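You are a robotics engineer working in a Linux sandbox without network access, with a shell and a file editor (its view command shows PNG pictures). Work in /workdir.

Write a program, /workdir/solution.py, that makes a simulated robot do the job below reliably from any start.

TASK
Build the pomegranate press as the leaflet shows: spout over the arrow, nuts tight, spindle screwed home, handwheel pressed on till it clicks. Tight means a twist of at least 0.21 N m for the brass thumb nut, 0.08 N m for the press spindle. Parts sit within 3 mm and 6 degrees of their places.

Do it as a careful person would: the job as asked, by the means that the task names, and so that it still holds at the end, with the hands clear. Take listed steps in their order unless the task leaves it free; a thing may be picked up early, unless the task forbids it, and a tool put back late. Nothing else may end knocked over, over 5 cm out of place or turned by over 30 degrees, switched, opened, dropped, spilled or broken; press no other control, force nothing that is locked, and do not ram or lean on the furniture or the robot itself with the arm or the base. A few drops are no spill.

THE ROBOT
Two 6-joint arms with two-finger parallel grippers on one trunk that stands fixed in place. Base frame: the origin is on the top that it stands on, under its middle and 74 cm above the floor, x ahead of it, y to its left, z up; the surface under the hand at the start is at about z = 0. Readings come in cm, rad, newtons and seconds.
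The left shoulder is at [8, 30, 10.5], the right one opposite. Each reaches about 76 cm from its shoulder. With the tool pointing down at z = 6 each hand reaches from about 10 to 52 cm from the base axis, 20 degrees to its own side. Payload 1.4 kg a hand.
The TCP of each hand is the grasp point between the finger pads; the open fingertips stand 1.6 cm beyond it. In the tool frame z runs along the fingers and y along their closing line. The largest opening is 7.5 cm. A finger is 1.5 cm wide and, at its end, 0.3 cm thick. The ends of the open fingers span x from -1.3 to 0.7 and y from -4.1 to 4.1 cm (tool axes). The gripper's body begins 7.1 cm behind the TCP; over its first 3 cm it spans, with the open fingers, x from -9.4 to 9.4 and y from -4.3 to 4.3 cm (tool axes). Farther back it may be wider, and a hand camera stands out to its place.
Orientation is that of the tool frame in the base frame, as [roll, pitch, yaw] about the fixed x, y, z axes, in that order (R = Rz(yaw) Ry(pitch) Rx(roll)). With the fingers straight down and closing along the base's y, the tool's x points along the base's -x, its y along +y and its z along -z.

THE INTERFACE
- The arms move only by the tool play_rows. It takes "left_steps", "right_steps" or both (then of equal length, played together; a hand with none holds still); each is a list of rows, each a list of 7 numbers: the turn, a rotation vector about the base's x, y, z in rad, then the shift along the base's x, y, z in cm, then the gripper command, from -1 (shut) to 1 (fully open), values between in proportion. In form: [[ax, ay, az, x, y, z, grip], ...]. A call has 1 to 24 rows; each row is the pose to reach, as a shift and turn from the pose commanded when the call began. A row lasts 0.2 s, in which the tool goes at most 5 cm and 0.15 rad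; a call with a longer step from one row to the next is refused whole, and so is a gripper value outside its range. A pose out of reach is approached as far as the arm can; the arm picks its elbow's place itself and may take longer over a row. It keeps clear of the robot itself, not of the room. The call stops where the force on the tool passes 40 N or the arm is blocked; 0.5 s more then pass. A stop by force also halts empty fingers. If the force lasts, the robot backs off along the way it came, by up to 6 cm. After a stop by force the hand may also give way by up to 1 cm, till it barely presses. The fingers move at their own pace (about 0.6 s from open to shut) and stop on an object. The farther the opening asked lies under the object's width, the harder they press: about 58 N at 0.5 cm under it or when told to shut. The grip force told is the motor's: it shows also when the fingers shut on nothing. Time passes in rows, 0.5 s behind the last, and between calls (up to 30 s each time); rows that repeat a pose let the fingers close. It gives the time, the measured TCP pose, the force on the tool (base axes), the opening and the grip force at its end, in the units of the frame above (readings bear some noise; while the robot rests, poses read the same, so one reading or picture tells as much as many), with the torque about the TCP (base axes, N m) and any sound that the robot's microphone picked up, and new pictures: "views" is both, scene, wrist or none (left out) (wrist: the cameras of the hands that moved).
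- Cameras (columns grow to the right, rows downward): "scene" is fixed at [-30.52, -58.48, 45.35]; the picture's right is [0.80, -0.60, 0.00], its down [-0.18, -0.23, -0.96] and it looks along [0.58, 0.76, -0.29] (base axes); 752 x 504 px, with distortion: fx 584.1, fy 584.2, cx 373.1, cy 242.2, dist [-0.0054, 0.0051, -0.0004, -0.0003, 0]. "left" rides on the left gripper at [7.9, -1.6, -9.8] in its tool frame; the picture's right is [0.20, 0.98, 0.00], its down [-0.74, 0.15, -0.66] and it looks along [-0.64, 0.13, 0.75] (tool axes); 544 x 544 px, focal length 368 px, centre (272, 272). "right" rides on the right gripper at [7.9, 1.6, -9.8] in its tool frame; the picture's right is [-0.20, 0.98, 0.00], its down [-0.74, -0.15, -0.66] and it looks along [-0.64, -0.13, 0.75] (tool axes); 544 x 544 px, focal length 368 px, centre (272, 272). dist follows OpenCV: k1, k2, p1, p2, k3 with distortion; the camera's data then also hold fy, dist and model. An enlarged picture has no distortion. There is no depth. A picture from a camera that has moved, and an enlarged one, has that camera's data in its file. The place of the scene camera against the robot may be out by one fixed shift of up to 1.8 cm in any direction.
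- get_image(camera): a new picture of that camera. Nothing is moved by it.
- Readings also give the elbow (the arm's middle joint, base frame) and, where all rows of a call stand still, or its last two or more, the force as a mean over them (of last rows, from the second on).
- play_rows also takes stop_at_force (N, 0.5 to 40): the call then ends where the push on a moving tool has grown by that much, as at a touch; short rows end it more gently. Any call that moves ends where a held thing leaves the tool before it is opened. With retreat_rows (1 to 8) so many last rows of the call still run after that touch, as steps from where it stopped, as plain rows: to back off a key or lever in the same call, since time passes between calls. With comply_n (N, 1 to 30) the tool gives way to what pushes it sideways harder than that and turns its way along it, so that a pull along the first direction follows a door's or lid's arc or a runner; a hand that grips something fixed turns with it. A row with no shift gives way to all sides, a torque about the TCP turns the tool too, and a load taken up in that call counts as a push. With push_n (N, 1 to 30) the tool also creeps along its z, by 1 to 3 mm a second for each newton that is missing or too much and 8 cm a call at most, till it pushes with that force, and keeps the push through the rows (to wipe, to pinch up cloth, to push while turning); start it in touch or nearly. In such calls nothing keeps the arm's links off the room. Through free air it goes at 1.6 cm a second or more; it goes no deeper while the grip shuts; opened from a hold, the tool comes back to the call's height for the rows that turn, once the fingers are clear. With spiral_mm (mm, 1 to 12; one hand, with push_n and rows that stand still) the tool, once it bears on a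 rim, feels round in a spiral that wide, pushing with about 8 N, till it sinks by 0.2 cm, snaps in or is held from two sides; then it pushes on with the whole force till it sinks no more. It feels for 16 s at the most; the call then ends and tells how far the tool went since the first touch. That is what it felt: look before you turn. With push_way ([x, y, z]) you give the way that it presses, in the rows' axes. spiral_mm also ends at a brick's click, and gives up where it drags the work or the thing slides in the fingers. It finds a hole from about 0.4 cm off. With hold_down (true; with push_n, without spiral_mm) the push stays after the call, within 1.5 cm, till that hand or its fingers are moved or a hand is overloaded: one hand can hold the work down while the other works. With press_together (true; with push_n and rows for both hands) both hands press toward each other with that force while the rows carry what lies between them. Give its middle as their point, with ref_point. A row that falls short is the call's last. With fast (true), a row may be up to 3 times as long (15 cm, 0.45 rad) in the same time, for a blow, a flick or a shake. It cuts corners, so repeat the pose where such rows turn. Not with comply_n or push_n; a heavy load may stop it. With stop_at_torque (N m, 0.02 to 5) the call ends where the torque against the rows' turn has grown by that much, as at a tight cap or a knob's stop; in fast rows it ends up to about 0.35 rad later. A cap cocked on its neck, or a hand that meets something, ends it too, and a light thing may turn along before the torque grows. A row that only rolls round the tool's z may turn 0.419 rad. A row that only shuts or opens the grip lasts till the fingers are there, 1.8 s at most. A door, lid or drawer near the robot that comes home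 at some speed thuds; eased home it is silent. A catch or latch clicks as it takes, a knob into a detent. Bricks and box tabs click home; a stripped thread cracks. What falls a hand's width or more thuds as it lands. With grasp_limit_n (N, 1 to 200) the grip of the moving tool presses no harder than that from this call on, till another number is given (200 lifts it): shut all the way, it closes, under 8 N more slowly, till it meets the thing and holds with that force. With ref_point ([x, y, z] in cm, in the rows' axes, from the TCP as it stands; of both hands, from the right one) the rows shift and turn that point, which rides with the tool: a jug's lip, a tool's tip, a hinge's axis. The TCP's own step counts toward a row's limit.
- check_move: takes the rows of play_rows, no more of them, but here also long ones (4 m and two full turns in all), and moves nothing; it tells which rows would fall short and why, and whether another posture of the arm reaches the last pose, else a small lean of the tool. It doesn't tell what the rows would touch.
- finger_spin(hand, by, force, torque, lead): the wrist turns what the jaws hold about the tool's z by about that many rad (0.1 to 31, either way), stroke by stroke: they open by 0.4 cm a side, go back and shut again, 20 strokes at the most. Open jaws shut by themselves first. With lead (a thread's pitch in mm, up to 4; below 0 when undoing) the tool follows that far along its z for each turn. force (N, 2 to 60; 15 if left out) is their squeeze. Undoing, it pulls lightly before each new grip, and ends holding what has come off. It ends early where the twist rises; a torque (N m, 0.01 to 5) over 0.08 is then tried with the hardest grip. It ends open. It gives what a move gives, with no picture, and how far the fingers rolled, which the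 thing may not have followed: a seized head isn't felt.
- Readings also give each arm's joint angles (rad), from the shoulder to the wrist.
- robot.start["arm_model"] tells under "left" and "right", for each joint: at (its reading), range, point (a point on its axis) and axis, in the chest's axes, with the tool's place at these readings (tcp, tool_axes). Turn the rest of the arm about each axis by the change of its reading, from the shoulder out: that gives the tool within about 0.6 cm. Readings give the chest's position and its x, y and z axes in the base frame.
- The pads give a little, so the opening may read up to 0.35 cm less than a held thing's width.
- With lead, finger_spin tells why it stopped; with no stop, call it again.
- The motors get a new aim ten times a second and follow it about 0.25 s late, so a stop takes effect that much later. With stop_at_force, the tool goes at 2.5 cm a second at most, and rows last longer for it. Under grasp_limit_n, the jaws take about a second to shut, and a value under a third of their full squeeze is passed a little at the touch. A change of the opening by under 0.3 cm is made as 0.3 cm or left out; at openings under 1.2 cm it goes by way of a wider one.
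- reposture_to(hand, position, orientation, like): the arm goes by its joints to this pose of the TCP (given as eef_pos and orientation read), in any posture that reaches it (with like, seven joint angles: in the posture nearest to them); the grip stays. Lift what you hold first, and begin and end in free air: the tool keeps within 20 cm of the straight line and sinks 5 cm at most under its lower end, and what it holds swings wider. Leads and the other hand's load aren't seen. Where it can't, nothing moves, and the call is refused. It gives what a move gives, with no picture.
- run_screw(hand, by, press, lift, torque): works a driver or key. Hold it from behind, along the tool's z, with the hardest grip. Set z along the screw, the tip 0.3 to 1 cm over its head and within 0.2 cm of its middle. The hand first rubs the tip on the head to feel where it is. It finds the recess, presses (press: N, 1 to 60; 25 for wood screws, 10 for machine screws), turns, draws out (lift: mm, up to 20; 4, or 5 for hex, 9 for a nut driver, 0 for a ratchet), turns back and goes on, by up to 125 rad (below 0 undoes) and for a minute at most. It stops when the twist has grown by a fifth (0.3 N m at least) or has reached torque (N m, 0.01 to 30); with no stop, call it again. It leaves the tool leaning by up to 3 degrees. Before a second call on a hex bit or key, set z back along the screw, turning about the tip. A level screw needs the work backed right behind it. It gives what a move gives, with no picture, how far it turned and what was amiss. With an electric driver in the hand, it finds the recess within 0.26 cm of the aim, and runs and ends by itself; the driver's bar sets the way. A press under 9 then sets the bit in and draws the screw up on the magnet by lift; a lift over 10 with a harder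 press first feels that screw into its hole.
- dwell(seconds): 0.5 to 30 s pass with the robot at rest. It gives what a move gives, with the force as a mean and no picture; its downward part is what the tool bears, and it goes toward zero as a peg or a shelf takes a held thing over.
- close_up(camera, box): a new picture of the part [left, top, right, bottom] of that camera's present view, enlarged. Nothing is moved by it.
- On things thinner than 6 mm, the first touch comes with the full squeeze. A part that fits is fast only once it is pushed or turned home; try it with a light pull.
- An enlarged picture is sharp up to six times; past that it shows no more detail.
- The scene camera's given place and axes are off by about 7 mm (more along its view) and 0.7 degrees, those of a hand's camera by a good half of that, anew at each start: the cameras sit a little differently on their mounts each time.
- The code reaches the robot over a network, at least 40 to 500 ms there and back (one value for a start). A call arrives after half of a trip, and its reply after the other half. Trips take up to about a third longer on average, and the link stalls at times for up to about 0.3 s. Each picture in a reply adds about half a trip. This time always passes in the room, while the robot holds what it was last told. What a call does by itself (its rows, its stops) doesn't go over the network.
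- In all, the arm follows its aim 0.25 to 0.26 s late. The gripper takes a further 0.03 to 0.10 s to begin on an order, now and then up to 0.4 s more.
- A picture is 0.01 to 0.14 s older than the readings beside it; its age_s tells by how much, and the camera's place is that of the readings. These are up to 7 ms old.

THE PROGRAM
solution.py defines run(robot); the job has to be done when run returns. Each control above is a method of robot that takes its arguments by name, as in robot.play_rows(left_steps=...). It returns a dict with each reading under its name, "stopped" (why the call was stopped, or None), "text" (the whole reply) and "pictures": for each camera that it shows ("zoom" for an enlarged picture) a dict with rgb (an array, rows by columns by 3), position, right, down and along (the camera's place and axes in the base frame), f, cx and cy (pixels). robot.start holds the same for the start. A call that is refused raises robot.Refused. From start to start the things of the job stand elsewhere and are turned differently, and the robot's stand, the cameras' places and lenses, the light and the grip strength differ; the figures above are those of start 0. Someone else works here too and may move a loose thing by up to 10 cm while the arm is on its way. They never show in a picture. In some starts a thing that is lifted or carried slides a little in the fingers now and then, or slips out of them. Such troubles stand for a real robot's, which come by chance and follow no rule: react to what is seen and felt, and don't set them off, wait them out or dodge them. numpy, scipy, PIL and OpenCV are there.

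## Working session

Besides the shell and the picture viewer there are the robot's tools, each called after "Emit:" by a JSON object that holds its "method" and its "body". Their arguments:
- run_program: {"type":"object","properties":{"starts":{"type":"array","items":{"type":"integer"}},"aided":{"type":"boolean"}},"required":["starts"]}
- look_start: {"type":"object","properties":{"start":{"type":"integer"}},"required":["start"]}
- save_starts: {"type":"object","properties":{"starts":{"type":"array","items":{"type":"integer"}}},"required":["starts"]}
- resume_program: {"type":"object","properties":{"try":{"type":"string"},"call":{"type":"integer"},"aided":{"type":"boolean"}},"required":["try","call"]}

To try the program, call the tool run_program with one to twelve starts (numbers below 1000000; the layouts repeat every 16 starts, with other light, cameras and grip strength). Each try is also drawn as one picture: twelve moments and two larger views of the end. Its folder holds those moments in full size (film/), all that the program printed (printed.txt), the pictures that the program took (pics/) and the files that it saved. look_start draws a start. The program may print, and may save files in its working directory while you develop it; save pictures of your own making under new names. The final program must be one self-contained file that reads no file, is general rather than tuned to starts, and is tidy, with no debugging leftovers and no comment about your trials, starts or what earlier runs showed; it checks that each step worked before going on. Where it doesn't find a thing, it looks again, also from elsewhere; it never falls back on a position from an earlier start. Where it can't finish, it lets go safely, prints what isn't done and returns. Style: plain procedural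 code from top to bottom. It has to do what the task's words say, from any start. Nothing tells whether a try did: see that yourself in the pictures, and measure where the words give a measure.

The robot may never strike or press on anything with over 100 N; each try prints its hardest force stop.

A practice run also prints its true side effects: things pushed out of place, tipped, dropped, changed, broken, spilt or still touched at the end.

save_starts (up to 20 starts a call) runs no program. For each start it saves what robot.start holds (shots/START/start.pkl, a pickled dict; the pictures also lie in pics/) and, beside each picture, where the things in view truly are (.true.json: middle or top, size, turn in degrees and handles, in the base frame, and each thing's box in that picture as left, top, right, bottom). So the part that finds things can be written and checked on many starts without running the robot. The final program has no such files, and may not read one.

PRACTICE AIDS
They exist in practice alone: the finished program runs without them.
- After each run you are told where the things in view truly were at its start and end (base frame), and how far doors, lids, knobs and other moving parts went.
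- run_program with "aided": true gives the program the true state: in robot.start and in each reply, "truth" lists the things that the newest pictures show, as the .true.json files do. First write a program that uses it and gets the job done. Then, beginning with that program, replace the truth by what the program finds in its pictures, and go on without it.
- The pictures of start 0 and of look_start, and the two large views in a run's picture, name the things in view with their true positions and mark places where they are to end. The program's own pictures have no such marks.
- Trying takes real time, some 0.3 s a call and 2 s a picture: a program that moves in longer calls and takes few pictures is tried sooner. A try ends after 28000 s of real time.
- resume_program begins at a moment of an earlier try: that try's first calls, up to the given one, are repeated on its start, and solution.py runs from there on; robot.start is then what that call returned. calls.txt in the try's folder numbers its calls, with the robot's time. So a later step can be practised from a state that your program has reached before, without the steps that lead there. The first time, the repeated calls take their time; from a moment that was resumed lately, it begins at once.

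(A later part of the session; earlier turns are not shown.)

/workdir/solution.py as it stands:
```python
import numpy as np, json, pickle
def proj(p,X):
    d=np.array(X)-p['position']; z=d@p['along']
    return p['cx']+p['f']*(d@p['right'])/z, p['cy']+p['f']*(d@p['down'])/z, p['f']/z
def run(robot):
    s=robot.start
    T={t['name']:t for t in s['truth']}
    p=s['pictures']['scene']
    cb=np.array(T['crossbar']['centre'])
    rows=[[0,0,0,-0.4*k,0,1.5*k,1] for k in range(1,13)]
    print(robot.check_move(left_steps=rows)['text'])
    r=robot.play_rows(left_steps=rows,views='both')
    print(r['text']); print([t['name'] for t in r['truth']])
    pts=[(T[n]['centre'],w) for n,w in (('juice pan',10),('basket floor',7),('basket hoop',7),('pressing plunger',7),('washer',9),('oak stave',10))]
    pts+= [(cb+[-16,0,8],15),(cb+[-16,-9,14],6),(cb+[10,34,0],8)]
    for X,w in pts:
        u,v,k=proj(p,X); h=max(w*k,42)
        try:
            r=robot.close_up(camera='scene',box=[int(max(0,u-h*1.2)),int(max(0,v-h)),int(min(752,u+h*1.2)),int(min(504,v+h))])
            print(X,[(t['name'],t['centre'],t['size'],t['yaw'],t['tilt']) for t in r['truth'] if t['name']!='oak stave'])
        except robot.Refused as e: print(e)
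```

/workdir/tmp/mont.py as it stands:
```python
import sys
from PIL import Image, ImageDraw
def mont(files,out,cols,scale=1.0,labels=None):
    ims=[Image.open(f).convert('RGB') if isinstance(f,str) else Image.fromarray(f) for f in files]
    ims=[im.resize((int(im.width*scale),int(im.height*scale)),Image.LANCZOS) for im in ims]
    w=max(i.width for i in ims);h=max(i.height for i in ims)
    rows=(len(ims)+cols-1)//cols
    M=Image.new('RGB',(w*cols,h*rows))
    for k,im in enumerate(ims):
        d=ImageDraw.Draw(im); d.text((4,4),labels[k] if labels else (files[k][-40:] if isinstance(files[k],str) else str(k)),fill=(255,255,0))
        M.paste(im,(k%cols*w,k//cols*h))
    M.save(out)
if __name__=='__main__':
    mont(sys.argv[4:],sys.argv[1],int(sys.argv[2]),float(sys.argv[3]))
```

View /workdir/runs/004_start10/film.png

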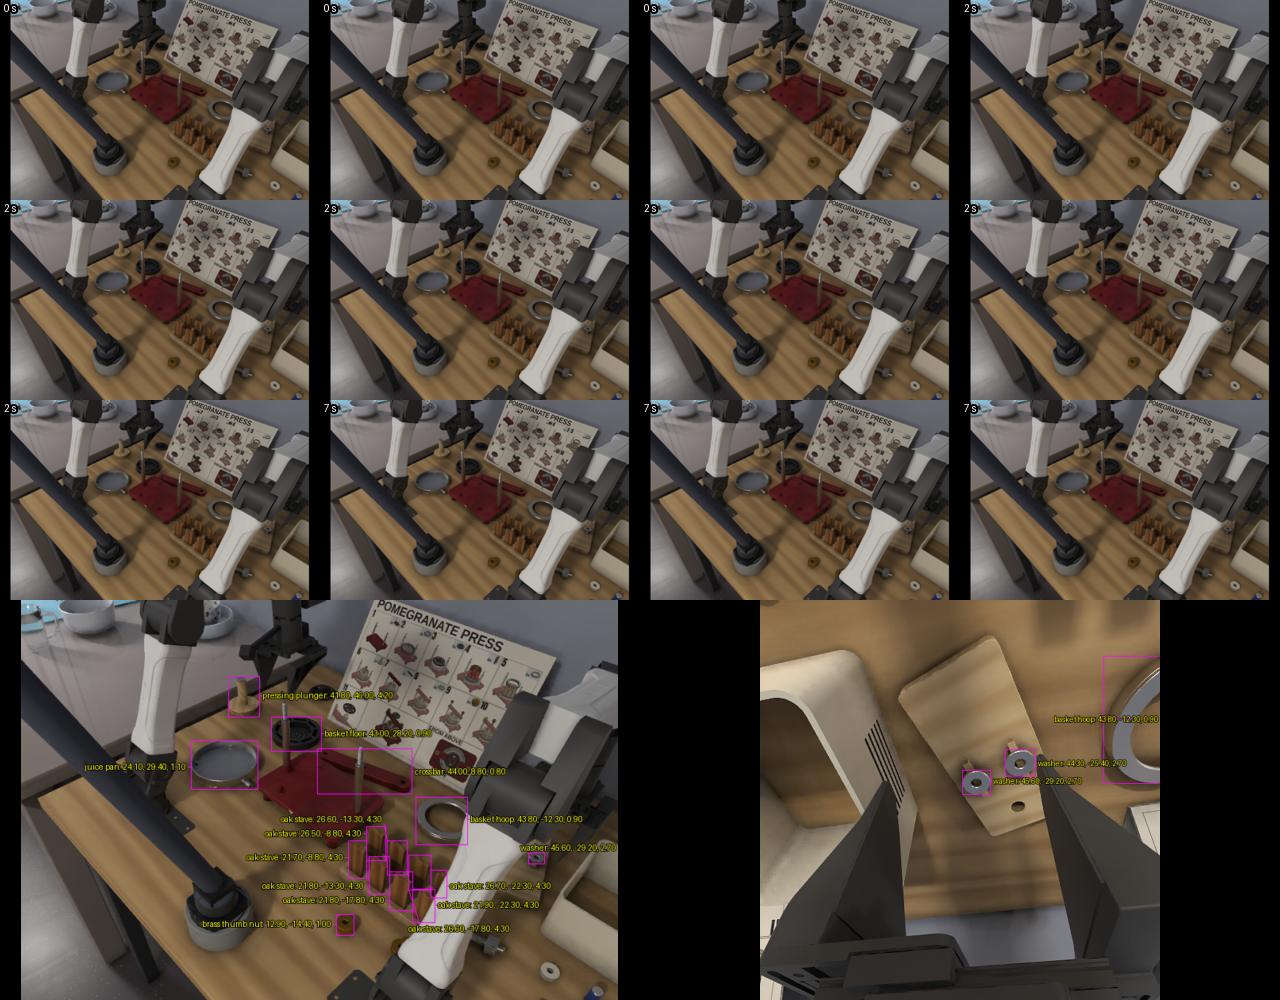

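```bash
cd /workdir; mkdir -p dev; cat > dev/kin.py <<'E'
import numpy as np
from scipy.spatial.transform import Rotation
SIGN={'left':1.0,'right':-1.0}
LOW=np.array([-2.583,-1.536,0.035,-1.536,0.035,-2.059]); HIGH=np.array([3.019,2.059,3.054,1.536,3.107,2.059])
DOWN=np.diag([-1.,1,-1])
def rx(a): c,s=np.cos(a),np.sin(a); return np.array([[1,0,0],[0,c,-s],[0,s,c]])
def ry(a): c,s=np.cos(a),np.sin(a); return np.array([[c,0,s],[0,1,0],[-s,0,c]])
def rz(a): c,s=np.cos(a),np.sin(a); return np.array([[c,-s,0],[s,c,0],[0,0,1]])
def pose(R=np.eye(3),p=(0,0,0)):
    T=np.eye(4);T[:3,:3]=R;T[:3,3]=p;return T
inv=np.linalg.inv
def rotvec(R): return Rotation.from_matrix(R).as_rotvec()
def rotmat(v): return Rotation.from_rotvec(v).as_matrix()
def chain(side,q):
    s=SIGN[side]; A=rz(-s*q[0]); j2=np.array([6,30*s,10.5])+A@[2,0,0]
    j3=j2+A@ry(q[1])@[0,0,26.4]; j4=j3+A@ry(q[1]+q[2]-np.pi/2)@[24.5,0,6.0]
    B=A@ry(q[1]+q[2]+q[3]-np.pi); w=j4+B@[0,0,-7.4]
    R=B@rx(s*(q[4]-np.pi/2))@rz(s*q[5])@DOWN
    return j2,j3,j4,w,pose(R,w+R@[4.4,0,16.63])
def fk(side,q): return chain(side,q)[4]
def ik(side,T):
    s=SIGN[side]; R=T[:3,:3]; w=T[:3,3]-R@[4.4,0,16.63]-[6,30*s,10.5]
    az=np.arctan2(w[1],w[0]); M=rz(-az)@R@DOWN
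    th=np.arctan2(M[0,2],M[2,2]); ph=-np.arcsin(np.clip(M[1,2],-1,1)); ps=np.arctan2(M[1,0],M[1,1])
    r=np.hypot(w[0],w[1])-2+7.4*np.sin(th); h=w[2]+7.4*np.cos(th)
    a,b=26.4,np.hypot(24.5,6.0); d=np.hypot(r,h)
    if d>a+b-0.01 or d<2: return None
    q2=np.arctan2(r,h)-np.arccos((a*a+d*d-b*b)/(2*a*d))
    q3=np.pi-np.arccos((a*a+b*b-d*d)/(2*a*b))+np.arctan2(6.0,24.5)
    return np.array([-s*az,q2,q3,th+np.pi-q2-q3,np.pi/2+s*ph,s*ps])
def margin(q): return -1 if q is None else min((q-LOW).min(),(HIGH-q).min())
def read_pose(r,side): return pose(Rotation.from_euler('xyz',r[side+'_orientation']).as_matrix(),r[side+'_eef_pos'])
def read_q(r,side): return np.delete(np.array(r[side+'_joint angles']),2)
def cam_pose(p): 
    R=np.array([p['right'],p['down'],p['along']]).T; u,_,v=np.linalg.svd(R); return pose(u@v,p['position'])
E
cat > dev/exp_base.py <<'E'
import pickle
LOG=[]; S={}
def call(name,**kw):
    r=getattr(S['robot'],name)(**kw)
    LOG.append(dict(name=name,kw=kw,tag=S.get('tag'),cmd={k:v.copy() for k,v in S['cmd'].items()},r={k:(v if k!='pictures' else {a:{c:d for c,d in b.items() if c!='rgb'} for a,b in v.items()}) for k,v in r.items()}))
    if 'left_eef_pos' in r: S['r']=r
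    return r
def init(robot):
    S['robot']=robot; S['r']=robot.start; S['grip']={'left':1,'right':1}
    S['cmd']={s:read_pose(robot.start,s) for s in SIGN}
def dump(): pickle.dump(LOG,open('log.pkl','wb'))
def play(side,poses,grip=None,**kw):
    if grip is not None: S['grip'][side]=grip
    for i in range(0,len(poses),24):
        C=S['cmd'][side]; part=poses[i:i+24]
        rows=[[*map(float,rotvec(T[:3,:3]@C[:3,:3].T)),*map(float,T[:3,3]-C[:3,3]),S['grip'][side]] for T in part]
        S['cmd'][side]=part[-1].copy()
        r=call('play_rows',**{side+'_steps':rows},**(kw if i+24>=len(poses) else {}))
        if r['stopped']: break
    return r
def steps(A,B,lin,ang): return max(1,int(np.ceil(max(np.linalg.norm(B[:3,3]-A[:3,3])/lin,np.linalg.norm(rotvec(B[:3,:3]@A[:3,:3].T))/ang))))
def line(side,B,lin=2.5,ang=0.12,hold=0,**kw):
    A=S['cmd'][side]; n=steps(A,B,lin,ang); v=rotvec(B[:3,:3]@A[:3,:3].T)
    return play(side,[pose(rotmat(v*k/n)@A[:3,:3],A[:3,3]+(B[:3,3]-A[:3,3])*k/n) for k in range(1,n+1)]+[B]*hold,**kw)
def joint(side,q,hold=0,**kw):
    q0=ik(side,S['cmd'][side]); n=1
    while True:
        P=[fk(side,q0+(q-q0)*k/n) for k in range(n+1)]
        if all(steps(a,b,3.5,0.13)==1 for a,b in zip(P,P[1:])): break
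        n+=1
    return play(side,P[1:]+[P[-1]]*hold,**kw)
def tool(p,yaw=0,pitch=0,roll=0): return pose(rz(np.radians(yaw))@ry(-np.radians(pitch))@rx(np.radians(roll))@DOWN,p)
E
cat > tmp/t.py <<'E'
import sys; sys.path.insert(0,'dev')
from kin import *
import pickle
np.set_printoptions(precision=3,suppress=True)
for s in (0,3):
  st=pickle.load(open(f'shots/{s}/start.pkl','rb'))
  for side in SIGN:
    q=read_q(st,side); print(fk(side,q)[:3,3]-st[side+'_eef_pos'], ik(side,read_pose(st,side))-q)
rng=np.random.default_rng(0); bad=0
for i in range(200):
    q=LOW+(HIGH-LOW)*rng.random(6); q[1]=abs(q[1])/2; q[2]=1+q[2]/3;q[0]/=2
    for side in SIGN:
        k=ik(side,fk(side,q)); bad+= k is None or np.abs(k-q).max()>1e-6
print(bad)
exec(open('dev/exp_base.py').read())
# highest reach per tilt
for pitch in (0,5,10,15,20,30,45):
    print(pitch,[max([z for z in np.arange(0,50,.5) if margin(ik('left',tool([6+r,30,z],0,pitch)))>0.03] or [-1]) for r in (10,15,20,25,30,35,40,45,50,55,60)])
E
python3 tmp/t.py | sed 's/np.float64//g'
```

```text
[ 0.044 -0.037  0.04 ] [-0.    -0.     0.003 -0.001  0.002 -0.   ]
[ 0.003  0.047 -0.016] [-0.002 -0.001  0.    -0.    -0.     0.001]
[-0.029  0.019 -0.008] [ 0.001  0.001 -0.002  0.     0.     0.   ]
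[-0.002  0.004  0.011] [ 0.     0.001 -0.     0.    -0.    -0.002]
6
0 [(14.0), (16.0), (17.0), (17.0), (16.0), (14.0), (10.5), (4.5), -1, -1, -1]
5 [(15.0), (17.5), (18.5), (19.0), (18.0), (16.5), (13.5), (8.5), -1, -1, -1]
10 [(16.0), (18.5), (20.5), (21.0), (20.5), (19.0), (16.5), (12.5), (4.5), -1, -1]
15 [(17.0), (20.0), (22.0), (23.0), (23.0), (21.5), (19.5), (15.5), (9.0), -1, -1]
20 [(18.0), (22.0), (24.0), (25.0), (25.0), (24.0), (22.5), (19.0), (13.5), (2.5), -1]
30 [(21.5), (25.5), (28.0), (29.5), (30.0), (29.5), (27.5), (25.0), (20.0), (13.0), (1.0)]
45 [(27.5), (32.5), (35.0), (36.5), (37.0), (37.0), (35.5), (33.0), (29.0), (24.0), (17.0)]
```

```bash
cd /workdir; cat >> dev/exp_base.py <<'E'
def cam_in_tool(side):
    r=S['robot'].start; return inv(read_pose(r,side))@cam_pose(r['pictures'][side])
def view_q(side,eye,target,minz,q0=None,TC=None):
    TC=cam_in_tool(side) if TC is None else TC
    d=np.array(target,float)-eye; d/=np.linalg.norm(d); a=np.cross(d,[1,0.01,0]); a/=np.linalg.norm(a); R0=np.array([a,np.cross(d,a),d]).T
    best=None
    for k in np.radians(np.arange(0,360,5)):
        T=pose(R0@rz(k),eye)@inv(TC); q=ik(side,T); m=margin(q)
        if m<0.05 or T[2,3]<minz: continue
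        c=-min(m,0.3)+(0.1*np.abs(q-q0).sum() if q0 is not None else 0)
        if best is None or c<best[0]: best=(c,q)
    return None if best is None else best[1]
E
cat > dev/mk.sh <<'E'
#!/bin/bash
cd /workdir; cat dev/kin.py dev/exp_base.py "$@" > solution.py; python3 -m py_compile solution.py
E
chmod +x dev/mk.sh; cat > dev/e1.py <<'E'
def run(robot):
    init(robot); T={t['name']:t for t in robot.start['truth']}
    cb=np.array(T['crossbar']['centre']); b=np.array([cb[0]-15,cb[1],0])
    line('left',tool([39,29.5,27],0,30),views='both')
    rng=np.random.default_rng(int(cb[0]*10)); n=0
    while n<28:
        tg=b+[rng.uniform(-6,12),rng.uniform(-14,14),0]
        eye=tg+[rng.uniform(-22,8),rng.uniform(-20,20),rng.uniform(34,46)]
        q0=ik('left',S['cmd']['left'])
        q=view_q('left',eye,tg,25,q0+rng.normal(0,1,6))
        if q is None or min(fk('left',q0+(q-q0)*k)[2,3] for k in np.linspace(0,1,10))<24.5: continue
        P=[fk('left',q0+(q-q0)*k)[:3,3] for k in np.linspace(0,1,10)]
        if max(p[0] for p in P)>48 or min(np.hypot(*p[:2]) for p in P)<20 or min(p[1] for p in P)<-8: continue
        r=joint('left',q,hold=2,views='wrist'); n+=1
    dump()
E
dev/mk.sh dev/e1.py
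```

```text
(no output)
```

Emit:
{"method": "run_program", "body": {"starts": [1,10], "aided": true}}

```text
start 1: the program ran to its end; ended at 77 s after 29 calls; force stops 0; side effects: none; picture: runs/005_start1/film.png
truly, at the start (base frame, cm): juice pan middle [12.2, 46.5, 1.1], turned -4.0 degrees; basket floor middle [44.6, 48.5, 0.9], turned -86.0 degrees; oak stave middle [15.7, 9.0, 4.3], turned -96.0 degrees; oak stave middle [15.3, 4.5, 4.3], turned -96.0 degrees; oak stave middle [14.8, 0.1, 4.3], turned -96.0 degrees; oak stave middle [14.3, -4.4, 4.3], turned -96.0 degrees; oak stave middle [20.5, 8.5, 4.3], turned -96.0 degrees; oak stave middle [20.0, 4.0, 4.3], turned -96.0 degrees; oak stave middle [19.6, -0.4, 4.3], turned -96.0 degrees; oak stave middle [19.1, -4.9, 4.3], turned -96.0 degrees; basket hoop middle [44.2, 8.1, 0.9], turned -98.0 degrees; pressing plunger middle [32.2, 58.3, 4.2], turned -77.0 degrees; crossbar middle [44.2, 29.5, 0.8], turned -99.0 degrees; washer middle [37.1, -2.9, 2.7], turned -96.0 degrees; washer middle [36.7, -6.9, 2.7], turned -96.0 degrees; brass thumb nut middle [17.2, 15.7, 1.0], turned -51.0 degrees
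truly, at the end (base frame, cm): juice pan middle [12.2, 46.5, 1.1], turned -4.0 degrees; basket floor middle [44.6, 48.5, 0.9], turned -86.0 degrees; oak stave middle [15.7, 9.0, 4.3], turned -96.0 degrees; oak stave middle [15.3, 4.5, 4.3], turned -96.0 degrees; oak stave middle [14.8, 0.1, 4.3], turned -96.0 degrees; oak stave middle [14.3, -4.4, 4.3], turned -96.0 degrees; oak stave middle [20.5, 8.5, 4.3], turned -96.0 degrees; oak stave middle [20.0, 4.0, 4.3], turned -96.0 degrees; oak stave middle [19.6, -0.4, 4.3], turned -96.0 degrees; oak stave middle [19.1, -4.9, 4.3], turned -96.0 degrees; basket hoop middle [44.2, 8.1, 0.9], turned -98.0 degrees; pressing plunger middle [32.2, 58.3, 4.2], turned -77.0 degrees; crossbar middle [44.2, 29.5, 0.8], turned -99.0 degrees; washer middle [37.1, -2.9, 2.7], turned -96.0 degrees; washer middle [36.7, -6.9, 2.7], turned -96.0 degrees; brass thumb nut middle [17.2, 15.7, 1.0], turned -51.0 degrees

start 10: the program ran to its end; ended at 74 s after 29 calls; force stops 0; side effects: none; picture: runs/005_start10/film.png
truly, at the start (base frame, cm): juice pan middle [24.1, 29.4, 1.1], turned -4.0 degrees; basket floor middle [43.0, 28.2, 0.9], turned -101.0 degrees; oak stave middle [21.7, -8.8, 4.3], turned -89.0 degrees; oak stave middle [21.8, -13.3, 4.3], turned -89.0 degrees; oak stave middle [21.8, -17.8, 4.3], turned -89.0 degrees; oak stave middle [21.9, -22.3, 4.3], turned -89.0 degrees; oak stave middle [26.5, -8.8, 4.3], turned -89.0 degrees; oak stave middle [26.6, -13.3, 4.3], turned -89.0 degrees; oak stave middle [26.6, -17.8, 4.3], turned -89.0 degrees; oak stave middle [26.7, -22.3, 4.3], turned -89.0 degrees; basket hoop middle [43.8, -12.3, 0.9], turned 175.0 degrees; pressing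 plunger middle [41.8, 46.0, 4.2], turned -131.0 degrees; crossbar middle [44.0, 8.8, 0.8], turned -76.0 degrees; washer middle [44.3, -25.4, 2.7], turned -72.0 degrees; washer middle [45.6, -29.2, 2.7], turned -72.0 degrees; brass thumb nut middle [12.9, -14.4, 1.0], turned -107.0 degrees
truly, at the end (base frame, cm): juice pan middle [24.1, 29.4, 1.1], turned -4.0 degrees; basket floor middle [43.0, 28.2, 0.9], turned -101.0 degrees; oak stave middle [21.7, -8.8, 4.3], turned -89.0 degrees; oak stave middle [21.8, -13.3, 4.3], turned -89.0 degrees; oak stave middle [21.8, -17.8, 4.3], turned -89.0 degrees; oak stave middle [21.9, -22.3, 4.3], turned -89.0 degrees; oak stave middle [26.5, -8.8, 4.3], turned -89.0 degrees; oak stave middle [26.6, -13.3, 4.3], turned -89.0 degrees; oak stave middle [26.6, -17.8, 4.3], turned -89.0 degrees; oak stave middle [26.7, -22.3, 4.3], turned -89.0 degrees; basket hoop middle [43.8, -12.3, 0.9], turned 175.0 degrees; pressing plunger middle [41.8, 46.0, 4.2], turned -131.0 degrees; crossbar middle [44.0, 8.8, 0.8], turned -76.0 degrees; washer middle [44.3, -25.4, 2.7], turned -72.0 degrees; washer middle [45.6, -29.2, 2.7], turned -72.0 degrees; brass thumb nut middle [12.9, -14.4, 1.0], turned -107.0 degrees
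```

```bash
cd /workdir; ls runs/005_start1 runs/005_start1/pics | tr '\n' ' ' | head -c 500; cat > tmp/t.py <<'E'
import sys; sys.path.insert(0,'dev')
from kin import *
import pickle
np.set_printoptions(precision=2,suppress=True,linewidth=200)
L=pickle.load(open('runs/005_start1/log.pkl','rb'))
for e in L[:14]:
    r=e['r'];C=e['cmd']['left'];M=read_pose(r,'left')
    print(M[:3,3]-C[:3,3],np.degrees(read_q(r,'left')-ik('left',C)),r['left_force'],len(r['truth']),[t['name'][-5:] for t in r['truth']][-3:])
print(L[3]['r']['text'])
print(L[3]['r'].keys())
E
python3 tmp/t.py; python3 tmp/mont.py tmp/a.png 4 0.8 $(ls runs/005_start1/pics/*left.png | sed -n 2,13p)
```

```text
runs/005_start1: calls.txt film film.png log.pkl pics printed.txt solution.py  runs/005_start1/pics: 000_left.json 000_left.png 000_right.json 000_right.png 000_scene.json 000_scene.png 001_left.json 001_left.png 001_scene.json 001_scene.png 002_left.json 002_left.png 004_left.json 004_left.png 005_left.json 005_left.png 007_left.json 007_left.png 008_left.json 008_left.png 009_left.json 009_left.png 011_left.json 011_left.png 012_left.json 012_left.png 013_left.json 013_left.png 015_left.json 0[-0.15 -0.06 -0.7 ] [-0.03  0.34  0.87  0.28 -0.32 -0.3 ] [-3.4, 0.7, -5.2] 16 ['asher', 'asher', 'b nut']
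[ 0.13  0.34 -0.02] [ 0.18  0.66 -0.66 -0.43  0.85 -0.61] [2.1, 1.6, 2.6] 16 ['asher', 'asher', 'b nut']
[-0.09  0.09  0.17] [-0.15 -0.06 -0.59  0.45  0.52 -0.23] [1.2, 0.4, 1.8] 16 ['asher', 'asher', 'b nut']
[-0.05  0.09 -0.02] [-0.32 -0.02 -0.18  0.64  0.1  -0.17] [1.6, 0.5, 2.1] 16 ['asher', 'asher', 'b nut']
[-0.02 -0.17 -0.06] [ 0.11 -0.22  0.55 -0.49 -0.42 -0.71] [-0.1, -2.4, -3.1] 16 ['asher', 'asher', 'b nut']
[ 0.08  0.24 -0.38] [ 0.22  0.56  0.21 -0.2   0.71 -0.59] [0.9, -1.7, -2.5] 16 ['asher', 'asher', 'b nut']
[-0.22  0.01 -0.25] [-0.26 -0.12  0.36  0.57 -0.49  0.49] [-0.5, 0.0, -2.5] 16 ['asher', 'asher', 'b nut']
[-0.14 -0.23 -0.  ] [ 0.2  -0.63  0.61 -0.44 -0.23 -0.39] [-2.4, -1.2, -2.6] 16 ['asher', 'asher', 'b nut']
[-0.1  -0.08 -0.25] [ 0.25 -0.47  0.61 -0.61  0.91 -0.48] [-1.2, -2.9, -3.1] 16 ['asher', 'asher', 'b nut']
[ 0.17  0.26 -0.1 ] [-0.18  0.44 -0.64  0.36  0.79  0.47] [1.7, 2.7, 2.7] 16 ['asher', 'asher', 'b nut']
[-0.02 -0.01  0.28] [-0.34  0.5  -0.75  0.63 -0.33 -0.19] [-0.1, 2.6, 2.1] 16 ['asher', 'asher', 'b nut']
[ 0.06  0.26 -0.25] [-0.56 -0.45  0.69 -0.47  0.49 -0.62] [-0.1, 1.2, -1.0] 16 ['asher', 'asher', 'b nut']
[-0.09 -0.19  0.18] [-0.1   0.12 -0.44  0.56 -0.52 -0.39] [0.4, -0.3, 2.3] 16 ['asher', 'asher', 'b nut']
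[-0.08 -0.06  0.06] [ 0.23 -0.04 -0.39  0.43  0.47  0.1 ] [-1.4, 2.9, 3.8] 16 ['asher', 'asher', 'b nut']
t: 13.0
left_eef_pos: [21.97, 17.53, 26.17]
left_orientation: [-2.368, -0.634, -1.932]
left_force: [1.6, 0.5, 2.1]
left_mean force: [0.19, 0.75, 2.91]
left_ft_torque: [0.03, 0.1, 0.08]
left_gripper_width: 7.49
left_grip_force: 0.1
left_joint angles: [-0.173, -0.843, 0.0, 2.192, 1.204, 0.766, 1.557]
left_elbow: [-11.4, 26.9, 28.1]
right_eef_pos: [39.92, -29.54, 11.87]
right_orientation: [3.133, -0.024, 3.138]
right_force: [0.0, -0.4, 1.0]
right_mean force: [-0.16, 0.21, -0.19]
right_ft_torque: [0.02, -0.02, 0.0]
right_gripper_width: 7.49
right_grip_force: 0.1
right_joint angles: [0.007, 0.459, 0.0, 1.286, 1.419, 1.562, 0.01]
right_elbow: [19.7, -29.91, 34.2]
left joints allow a turn about the tool's z of: [4.189, -0.349]
chest position: [-0.01, -0.0, 10.51]
chest axes: [[1.0, 0.0, 0.0], [0.0, 1.0, 0.0], [0.0, 0.0, 1.0]]
dict_keys(['stopped', 'text', 't', 'left_eef_pos', 'left_orientation', 'left_force', 'left_mean force', 'left_ft_torque', 'left_gripper_width', 'left_grip_force', 'left_joint angles', 'left_elbow', 'right_eef_pos', 'right_orientation', 'right_force', 'right_mean force', 'right_ft_torque', 'right_gripper_width', 'right_grip_force', 'right_joint angles', 'right_elbow', "left joints allow a turn about the tool's z of", 'chest position', 'chest axes', 'truth', 'pictures'])
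```

View /workdir/tmp/a.png

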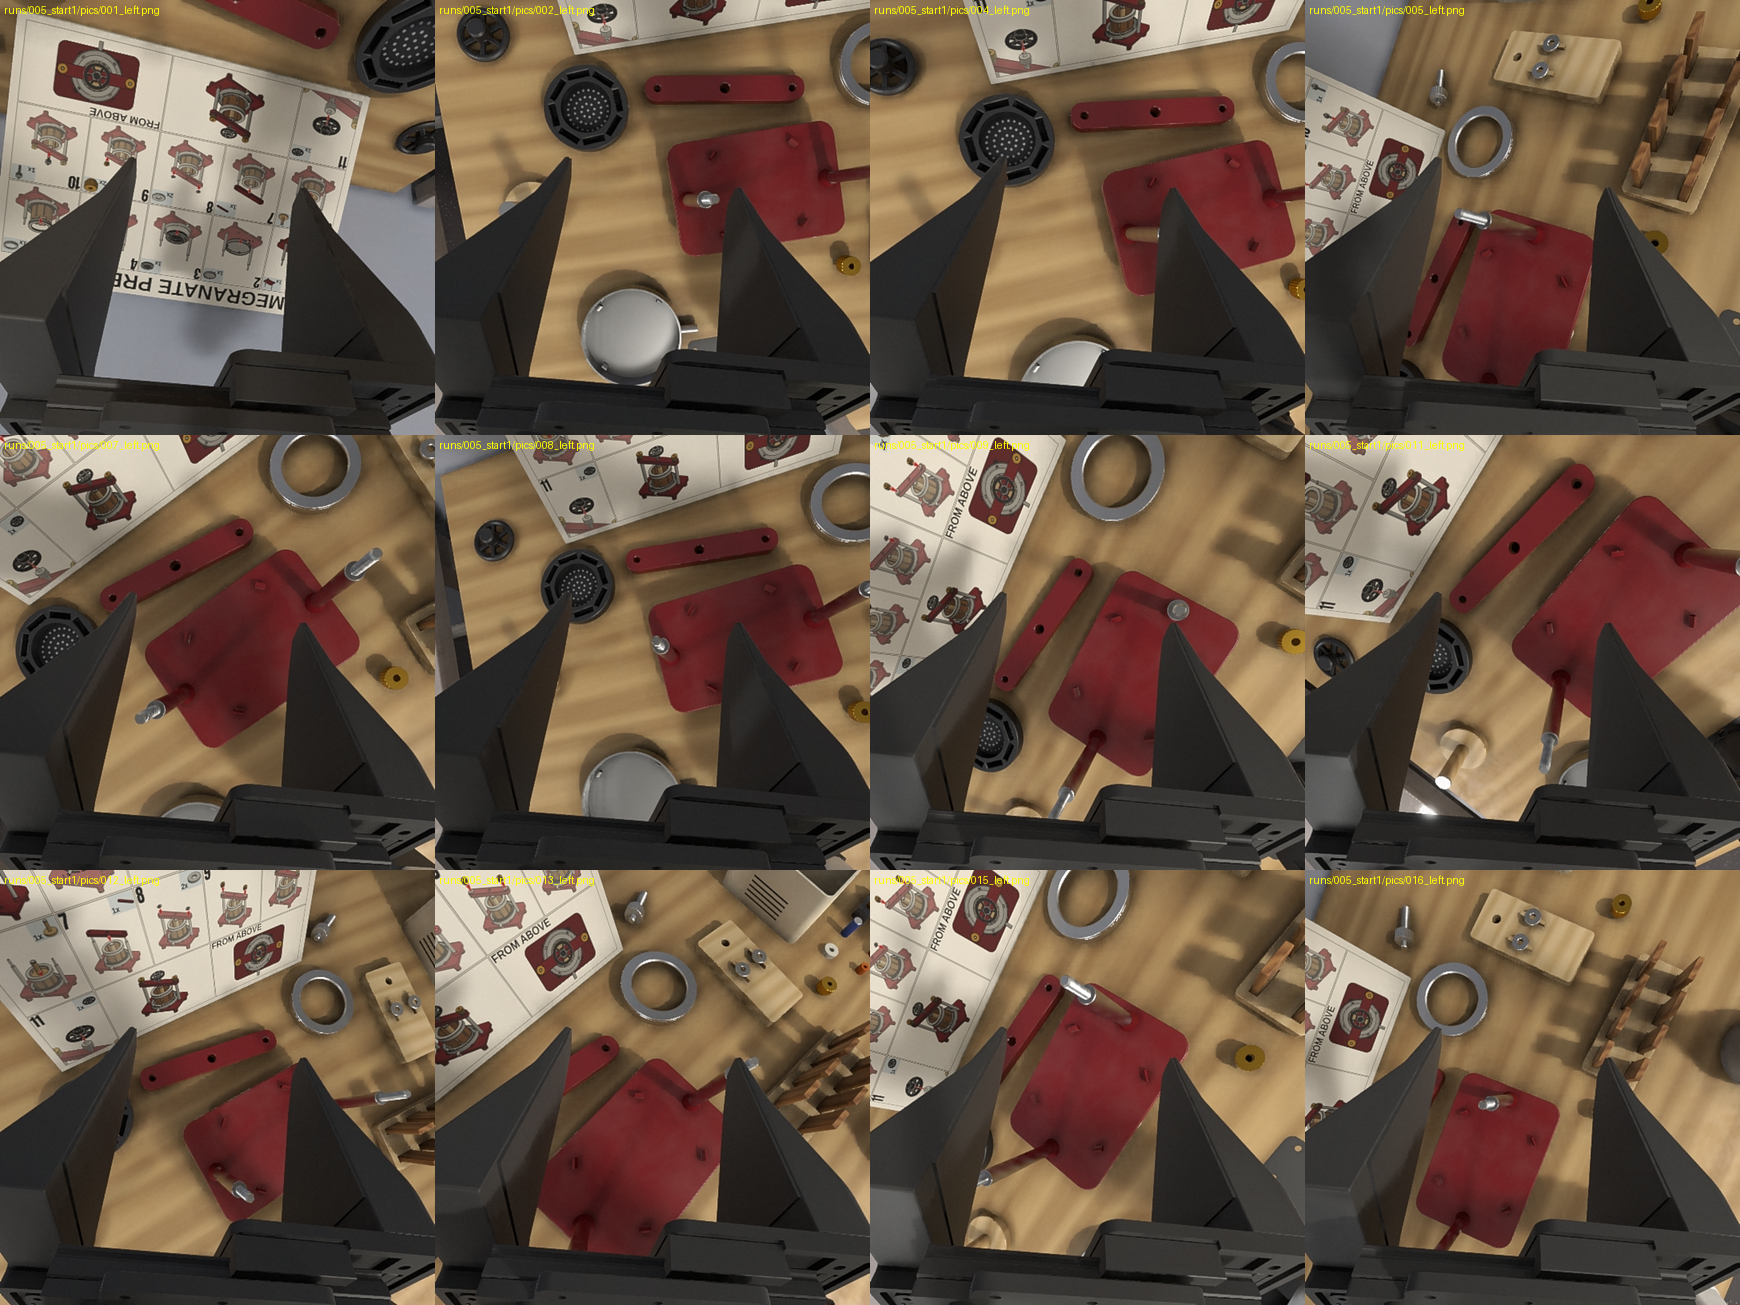

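```bash
cd /workdir; cat > dev/tools.py <<'E'
import sys,json,glob,pickle,cv2,numpy as np
sys.path.insert(0,'/workdir/dev'); sys.path.insert(0,'/workdir/tmp')
from kin import *
from mont import mont
from PIL import Image
np.set_printoptions(precision=2,suppress=True,linewidth=200)
def load(f):
    p=json.load(open(f[:-4]+'.json')); p={k:(np.array(v) if isinstance(v,list) else v) for k,v in p.items()}
    p['rgb']=np.array(Image.open(f).convert('RGB')); p['file']=f; return p
def proj(p,C,X):
    d=(np.atleast_2d(X)-C[:3,3])@C[:3,:3]; return np.c_[p['cx']+p['f']*d[:,0]/d[:,2],p['cy']+p['f']*d[:,1]/d[:,2]]
def back(p,C,uv,z):
    d=C[:3,:3]@[(uv[0]-p['cx'])/p['f'],(uv[1]-p['cy'])/p['f'],1]; return C[:3,3]+d*(z-C[2,3])/d[2]
def circ(c,r,z,n=60):
    a=np.arange(n)*2*np.pi/n; return np.c_[c[0]+r*np.cos(a),c[1]+r*np.sin(a),np.full(n,z)]
def dots(im,uv,col=(0,255,0),r=1,s=1):
    for u,v in uv:
        if abs(u)<1e4 and abs(v)<1e4: cv2.circle(im,(int(round(((u+.5)*s-.5)*16)),int(round(((v+.5)*s-.5)*16))),int(r*16),col,-1,cv2.LINE_AA,4)
E
cat > tmp/t.py <<'E'
exec(open('dev/tools.py').read())
ims=[]
for run in ('runs/005_start1','runs/005_start10'):
  L=pickle.load(open(run+'/log.pkl','rb')); T=L[0]['r']['truth']
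  for f in sorted(glob.glob(run+'/pics/*left.png'))[2:14:2]:
    p=load(f); C=cam_pose(p); im=p['rgb'].copy()
    for t in T:
        if t['name'] in('basket floor','basket hoop','brass thumb nut','washer'): dots(im,proj(p,C,circ(t['centre'],t['size'][0]/2,t['foot_top_z'][1],30)))
    ims.append(im)
mont(ims,'tmp/a.png',4,0.7)
E
python3 tmp/t.py
```

```text
(no output)
```

View /workdir/tmp/a.png

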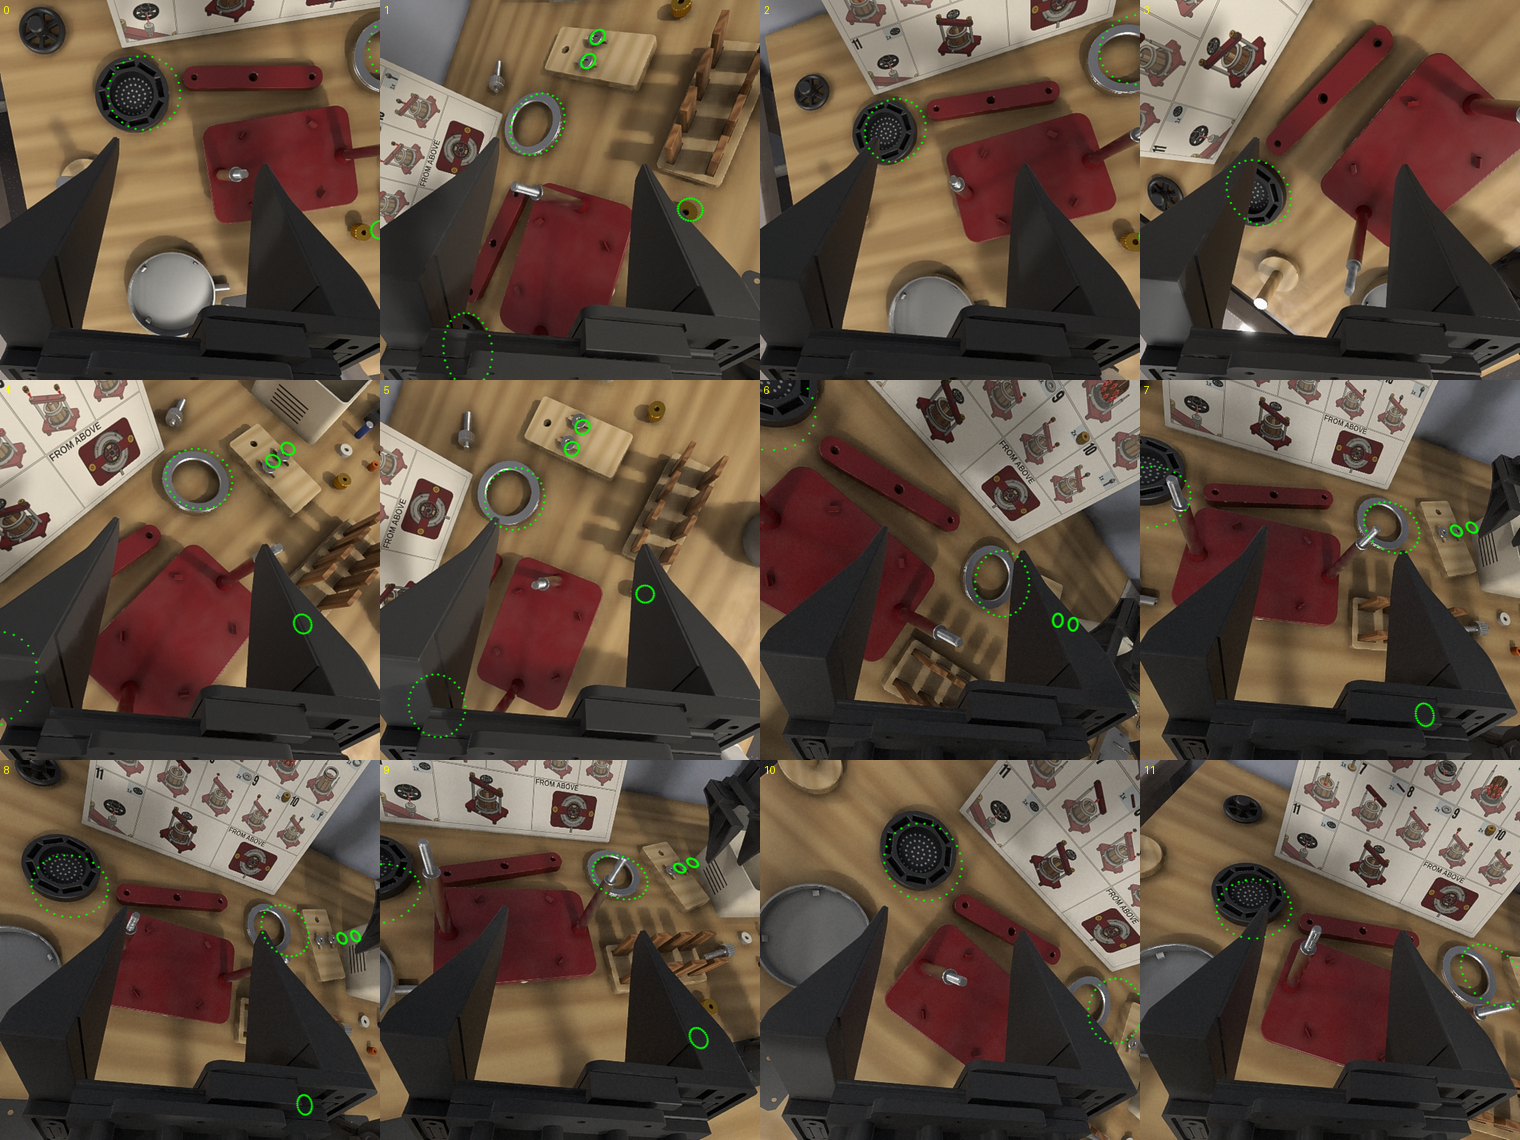

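```bash
cd /workdir; cat > dev/ba.py <<'E'
exec(open('/workdir/dev/tools.py').read())
from scipy.optimize import least_squares
from scipy.sparse import lil_matrix
def gripmask(side):
    m=np.full((544,544),255,np.uint8)
    P=np.array([[0,345],[160,185],[180,200],[128,460],[275,425],[345,430],[345,225],[390,222],[544,420],[544,544],[0,544]])
    if side=='right': P[:,0]=544-P[:,0]
    cv2.fillPoly(m,[P],0); return cv2.erode(m,np.ones((15,15),np.uint8))
def ba(files):
    P=[load(f) for f in files]; sift=cv2.SIFT_create(contrastThreshold=0.02); K=[];Dn=[]
    for p in P:
        k,d=sift.detectAndCompute(cv2.cvtColor(p['rgb'],cv2.COLOR_RGB2GRAY),gripmask('left' if 'left' in p['file'] else 'right')); K.append(np.array([a.pt for a in k])-0.25); Dn.append(d)
    C=[cam_pose(p) for p in P]; bf=cv2.BFMatcher(); par={}
    def find(a):
        while par.setdefault(a,a)!=a: a=par[a]
        return a
    Km=np.array([[P[0]['f'],0,272],[0,P[0]['f'],272],[0,0,1]])
    for i in range(len(P)):
        for j in range(i):
            m=[a for a,b in bf.knnMatch(Dn[i],Dn[j],k=2) if a.distance<0.7*b.distance]
            if len(m)<20: continue
            A=K[i][[a.queryIdx for a in m]];B=K[j][[a.trainIdx for a in m]]
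            E,inl=cv2.findEssentialMat(A,B,Km,cv2.RANSAC,0.999,0.8)
            if inl is None or inl.sum()<15: continue
            for a,ok in zip(m,inl.ravel()):
                if ok: par[find((i,a.queryIdx))]=find((j,a.trainIdx))
    tr={}
    for a in list(par): tr.setdefault(find(a),[]).append(a)
    tr=[t for t in tr.values() if len(t)>=3 and len({a for a,_ in t})==len(t)]
    X=[];obs=[]
    for t in tr:
        A=np.zeros((3,3));b=np.zeros(3)
        for i,k in t:
            d=C[i][:3,:3]@np.r_[(K[i][k]-272)/P[i]['f'],1];d/=np.linalg.norm(d);M=np.eye(3)-np.outer(d,d);A+=M;b+=M@C[i][:3,3]
        if np.linalg.eigvalsh(A)[0]<0.03: continue
        x=np.linalg.solve(A,b)
        if max(np.linalg.norm(proj(P[i],C[i],x)[0]-K[i][k]) for i,k in t)>40: continue
        for i,k in t: obs.append((i,len(X),*K[i][k]))
        X.append(x)
    obs=np.array(obs);X=np.array(X);ci=obs[:,0].astype(int);xi=obs[:,1].astype(int);n=len(P)
    R0=np.array([c[:3,:3] for c in C]);t0=np.array([c[:3,3] for c in C]); f=P[0]['f']
    def res(v):
        c=v[:6*n].reshape(n,6);x=v[6*n:].reshape(-1,3);R=Rotation.from_rotvec(c[:,:3]).as_matrix()@R0
        d=np.einsum('nij,ni->nj',R[ci],x[xi]-(t0+c[:,3:])[ci])
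        return np.r_[(272+f*d[:,:2]/d[:,2:]-obs[:,2:]).ravel(),(c*[3,3,3,.1,.1,.1]).ravel()]
    J=lil_matrix((2*len(obs)+6*n,6*n+X.size),dtype=int); ar=np.arange(len(obs))
    for a in range(2):
        for b in range(6): J[2*ar+a,6*ci+b]=1
        for b in range(3): J[2*ar+a,6*n+3*xi+b]=1
    for k in range(6*n): J[2*len(obs)+k,k]=1
    v=np.r_[np.zeros(6*n),X.ravel()]
    for fs in (5,0.5): v=least_squares(res,v,jac_sparsity=J,loss='soft_l1' if fs>1 else 'cauchy',f_scale=fs,x_scale='jac',max_nfev=60).x
    e=np.linalg.norm(res(v)[:2*len(obs)].reshape(-1,2),axis=1); print(len(X),len(obs),np.median(e),np.bincount(ci,minlength=n))
    c=v[:6*n].reshape(n,6)
    return P,[pose(rotmat(c[i,:3])@R0[i],t0[i]+c[i,3:]) for i in range(n)],np.bincount(ci,minlength=n),v[6*n:].reshape(-1,3)
if __name__=='__main__':
  for run in sys.argv[1:]:
    P,C,cnt,X=ba(sorted(glob.glob(run+'/pics/*left.png'))[1:])
    pickle.dump(([p['file'] for p in P],C,cnt,X),open(run+'/ba.pkl','wb'))
E
time python3 dev/ba.py runs/005_start1 runs/005_start10
```

```text
623 3531 0.37808669536868766 [166  62  94  73 109 140 134 103 172 153 129 107  74 143 195 106 110  35 168  91 185  97 120 135 127 145  68 158 132]
743 4685 0.4281175925121052 [ 81 127  71 161 164 263 201 139 120 161  98 203 102 123 231 191 244 184  86 149 254 152 194 211 143 225  98 172 137]
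real	0m41.925s
user	0m45.663s
sys	0m0.916s
```

```bash
cd /workdir; cat > dev/errfit.py <<'E'
exec(open('/workdir/dev/tools.py').read())
from scipy.optimize import least_squares
def grav(side,q):
    j2,j3,j4,w,T=chain(side,q); s=SIGN[side]; A=rz(-s*q[0]); n=A[:,1]; a5=s*(A@ry(q[1]+q[2]+q[3]-np.pi))[:,0]; a6=-s*T[:3,2]
    M=[(1.5,(j2+j3)/2,1),(1.0,(j3+j4)/2,2),(0.45,(j4+w)/2,3),(0.4,w,4),(0.7,T[:3,3]+T[:3,:3]@[-2,0,-10],5)]
    t=np.zeros(6)
    for k,(o,a) in enumerate(((j2,n),(j3,n),(j4,n),(w,a5),(w,a6)),1):
        t[k]=sum(m*np.cross(c-o,[0,0,-0.0981])@a for m,c,l in M if l>=k)
    return t
for run in sys.argv[1:]:
    files,C,cnt,X=pickle.load(open(run+'/ba.pkl','rb')); L=pickle.load(open(run+'/log.pkl','rb'))
    D=[]
    for f,c,k in zip(files,C,cnt):
        e=L[int(f.split('/')[-1][:3])-1]; p=load(f); r=e['r']
        if k<60: continue
        q=read_q(r,'left'); D.append((c,cam_pose(p),q,ik('left',e['cmd']['left'])-q,grav('left',q)))
    XC=np.mean([inv(fk('left',d[2]))@d[1] for d in D],0); u,_,v=np.linalg.svd(XC[:3,:3]); XC[:3,:3]=u@v
    D=[(c,m,ik('left',m@inv(XC)),d,g) for c,m,q,d,g in D]
    def res(v,mask):
        v=v*mask; out=[]
        for c,m,q,d,g in D:
            dq=v[7:13]+v[19:25]*g+v[25:31]*np.sign(d)+v[31:37]*np.tanh(g/0.05)+v[37:43]*np.sin(q)+v[43:49]*np.cos(q)
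            P=fk('left',q+dq)@XC@pose(rotmat(v[13:16]),v[16:19])
            Q=pose(rotmat(v[:3])@c[:3,:3],rotmat(v[:3])@c[:3,3]*(1+v[6])+v[3:6])
            out.append(np.r_[np.degrees(rotvec(Q[:3,:3]@P[:3,:3].T)),(Q[:3,3]-P[:3,3])*2])
        return np.r_[np.ravel(out),v*np.r_[np.full(7,.01),np.full(6,2),np.full(3,20),np.full(3,.5),np.full(30,2)]]
    for name,idx in (('none',[]),('offs',[(7,19)]),('+grav',[(7,25)]),('+dir',[(7,31)]),('+gsign',[(7,25),(31,37)]),('+sin',[(7,25),(37,49)]),('all',[(7,49)])):
        mask=np.zeros(49);mask[:7]=1
        for a,b in idx: mask[a:b]=1
        v=least_squares(res,np.zeros(49),args=(mask,)).x*mask; e=res(v,mask)[:-49].reshape(-1,6)
        print(run,name,e[:,:3].std(0),e[:,3:].std(0)/2)
        if name in('+grav','all'): print('   off',np.degrees(v[7:13]),'cam',np.degrees(v[13:16]),v[16:19],'\n   grav',np.degrees(v[19:25]),'dir',np.degrees(v[25:31]),'gs',np.degrees(v[31:37]),'\n   sin',np.degrees(v[37:43]),np.degrees(v[43:49]))
E
python3 dev/errfit.py runs/005_start1 runs/005_start10
```

```text
Traceback (most recent call last):
  File "/workdir/dev/errfit.py", line 14, in <module>
    e=L[int(f.split('/')[-1][:3])-1]; p=load(f); r=e['r']
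      ~^^^^^^^^^^^^^^^^^^^^^^^^^^^^^
IndexError: list index out of range
```

```bash
cd /workdir; head -5 runs/005_start1/calls.txt; sed -i 's/for f,c,k in zip(files,C,cnt):/for f,c,k,e in zip(files,C,cnt,[e for e in L if "left" in e["r"].get("pictures",{})]):/; s/e=L\[int(f.split(.\/.)\[-1\]\[:3\])-1\]; //' dev/errfit.py; python3 dev/errfit.py runs/005_start1 runs/005_start10
```

```text
1 2.1 s play_rows
2 8.0 s play_rows
3 9.7 s play_rows
4 13.0 s play_rows
5 15.6 s play_rows
runs/005_start1 none [1.  1.6 0.3] [0.61 0.34 0.44]
runs/005_start1 offs [0.43 0.83 0.3 ] [0.42 0.36 0.38]
runs/005_start1 +grav [0.41 0.81 0.3 ] [0.41 0.36 0.38]
   off [-0.1   1.09 -2.81  4.16 -1.32 -0.78] cam [0.61 0.37 0.48] [-0.33  0.6   0.72] 
   grav [ 0.    0.02  0.3  -1.09  2.38 -8.01] dir [ 0. -0.  0.  0.  0. -0.] gs [ 0. -0. -0.  0.  0. -0.] 
   sin [-0. -0. -0.  0. -0.  0.] [ 0. -0.  0.  0. -0. -0.]
runs/005_start1 +dir [0.39 0.79 0.3 ] [0.41 0.35 0.38]
runs/005_start1 +gsign [0.38 0.78 0.26] [0.4  0.36 0.39]
runs/005_start1 +sin [0.39 0.81 0.28] [0.36 0.33 0.36]
runs/005_start1 all [0.39 0.76 0.28] [0.36 0.33 0.37]
   off [-0.09  3.63 -4.76  5.14 -2.05 -0.98] cam [-0.11  0.61  0.61] [-0.28  2.17  1.01] 
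   grav [-0.   -0.42  1.23 -5.88  1.81 -0.89] dir [-0.1  -0.04  0.06 -0.1   0.13 -0.11] gs [ 0.   -0.18 -4.76  4.35  0.72  0.02] 
   sin [-0.21 -1.19  3.18 -2.09 -0.31  0.94] [ 0.36 -5.52  8.98  9.89  0.03  0.36]
runs/005_start10 none [0.86 1.55 0.59] [0.43 0.46 0.68]
runs/005_start10 offs [0.69 0.26 0.34] [0.21 0.21 0.14]
runs/005_start10 +grav [0.52 0.3  0.31] [0.22 0.2  0.13]
   off [-0.05  0.21 -5.58 -3.29 -2.01  3.97] cam [ 0.27 -0.19 -0.13] [-0.12 -0.16 -0.13] 
   grav [-0.    0.08  1.1   1.76  0.81 -7.19] dir [0. 0. 0. 0. 0. 0.] gs [0. 0. 0. 0. 0. 0.] 
   sin [0. 0. 0. 0. 0. 0.] [ 0.  0.  0. -0.  0.  0.]
runs/005_start10 +dir [0.49 0.29 0.31] [0.21 0.2  0.13]
runs/005_start10 +gsign [0.19 0.3  0.31] [0.21 0.19 0.13]
runs/005_start10 +sin [0.48 0.28 0.28] [0.19 0.18 0.12]
runs/005_start10 all [0.19 0.28 0.28] [0.17 0.17 0.12]
   off [-0.08  2.49 -0.28 -1.8  -4.06  2.55] cam [-0.48 -0.01  0.15] [-0.34  0.14 -0.12] 
   grav [  0.    -0.14   0.26  -1.86   3.11 -10.87] dir [-0.15 -0.03 -0.05 -0.01 -0.13 -0.06] gs [ 0.    0.09 -0.28  1.61 -1.84  0.23] 
   sin [ 1.8   0.72 -0.76 -1.04  0.81 -2.42] [ 0.98 -2.06  2.04  3.28 -1.73  0.28]
```

```bash
cd /workdir; cat > tmp/t.py <<'E'
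exec(open('dev/tools.py').read())
p=load('runs/004_start10/pics/009_zoom.png'); C=cam_pose(p)
m=lambda x,y:(x/0.85,(y-854)/0.85)
a,b=back(p,C,m(355,988),1.6),back(p,C,m(562,1066),1.6); print(a,b,np.linalg.norm(a-b),(a+b)/2)
for z in (2,2.5,3,3.5):
    a,b=back(p,C,m(252,1030),z+1),back(p,C,m(436,1153),z+1);print(z,a,b,np.linalg.norm(a-b))
print('feet',back(p,C,m(374,1232),0),back(p,C,m(201,1108),0))
ims=[cv2.resize(p['rgb'],None,fx=1.6,fy=1.6,interpolation=cv2.INTER_CUBIC)]
mont(ims,'tmp/a.png',1)
E
python3 tmp/t.py
```

```text
[43.23 20.09  1.6 ] [47.46  1.47  1.6 ] 19.088383977791086 [45.34 10.78  1.6 ]
2 [32.17 20.83  3.  ] [32.    1.14  3.  ] 19.686881400893316
2.5 [31.77 20.36  3.5 ] [31.6   0.82  3.5 ] 19.54027072617711
3 [31.37 19.9   4.  ] [31.2  0.5  4. ] 19.393660051460895
3.5 [30.97 19.43  4.5 ] [30.8   0.19  4.5 ] 19.247049376744673
feet [25.34  0.89  0.  ] [25.27 19.38  0.  ]
```

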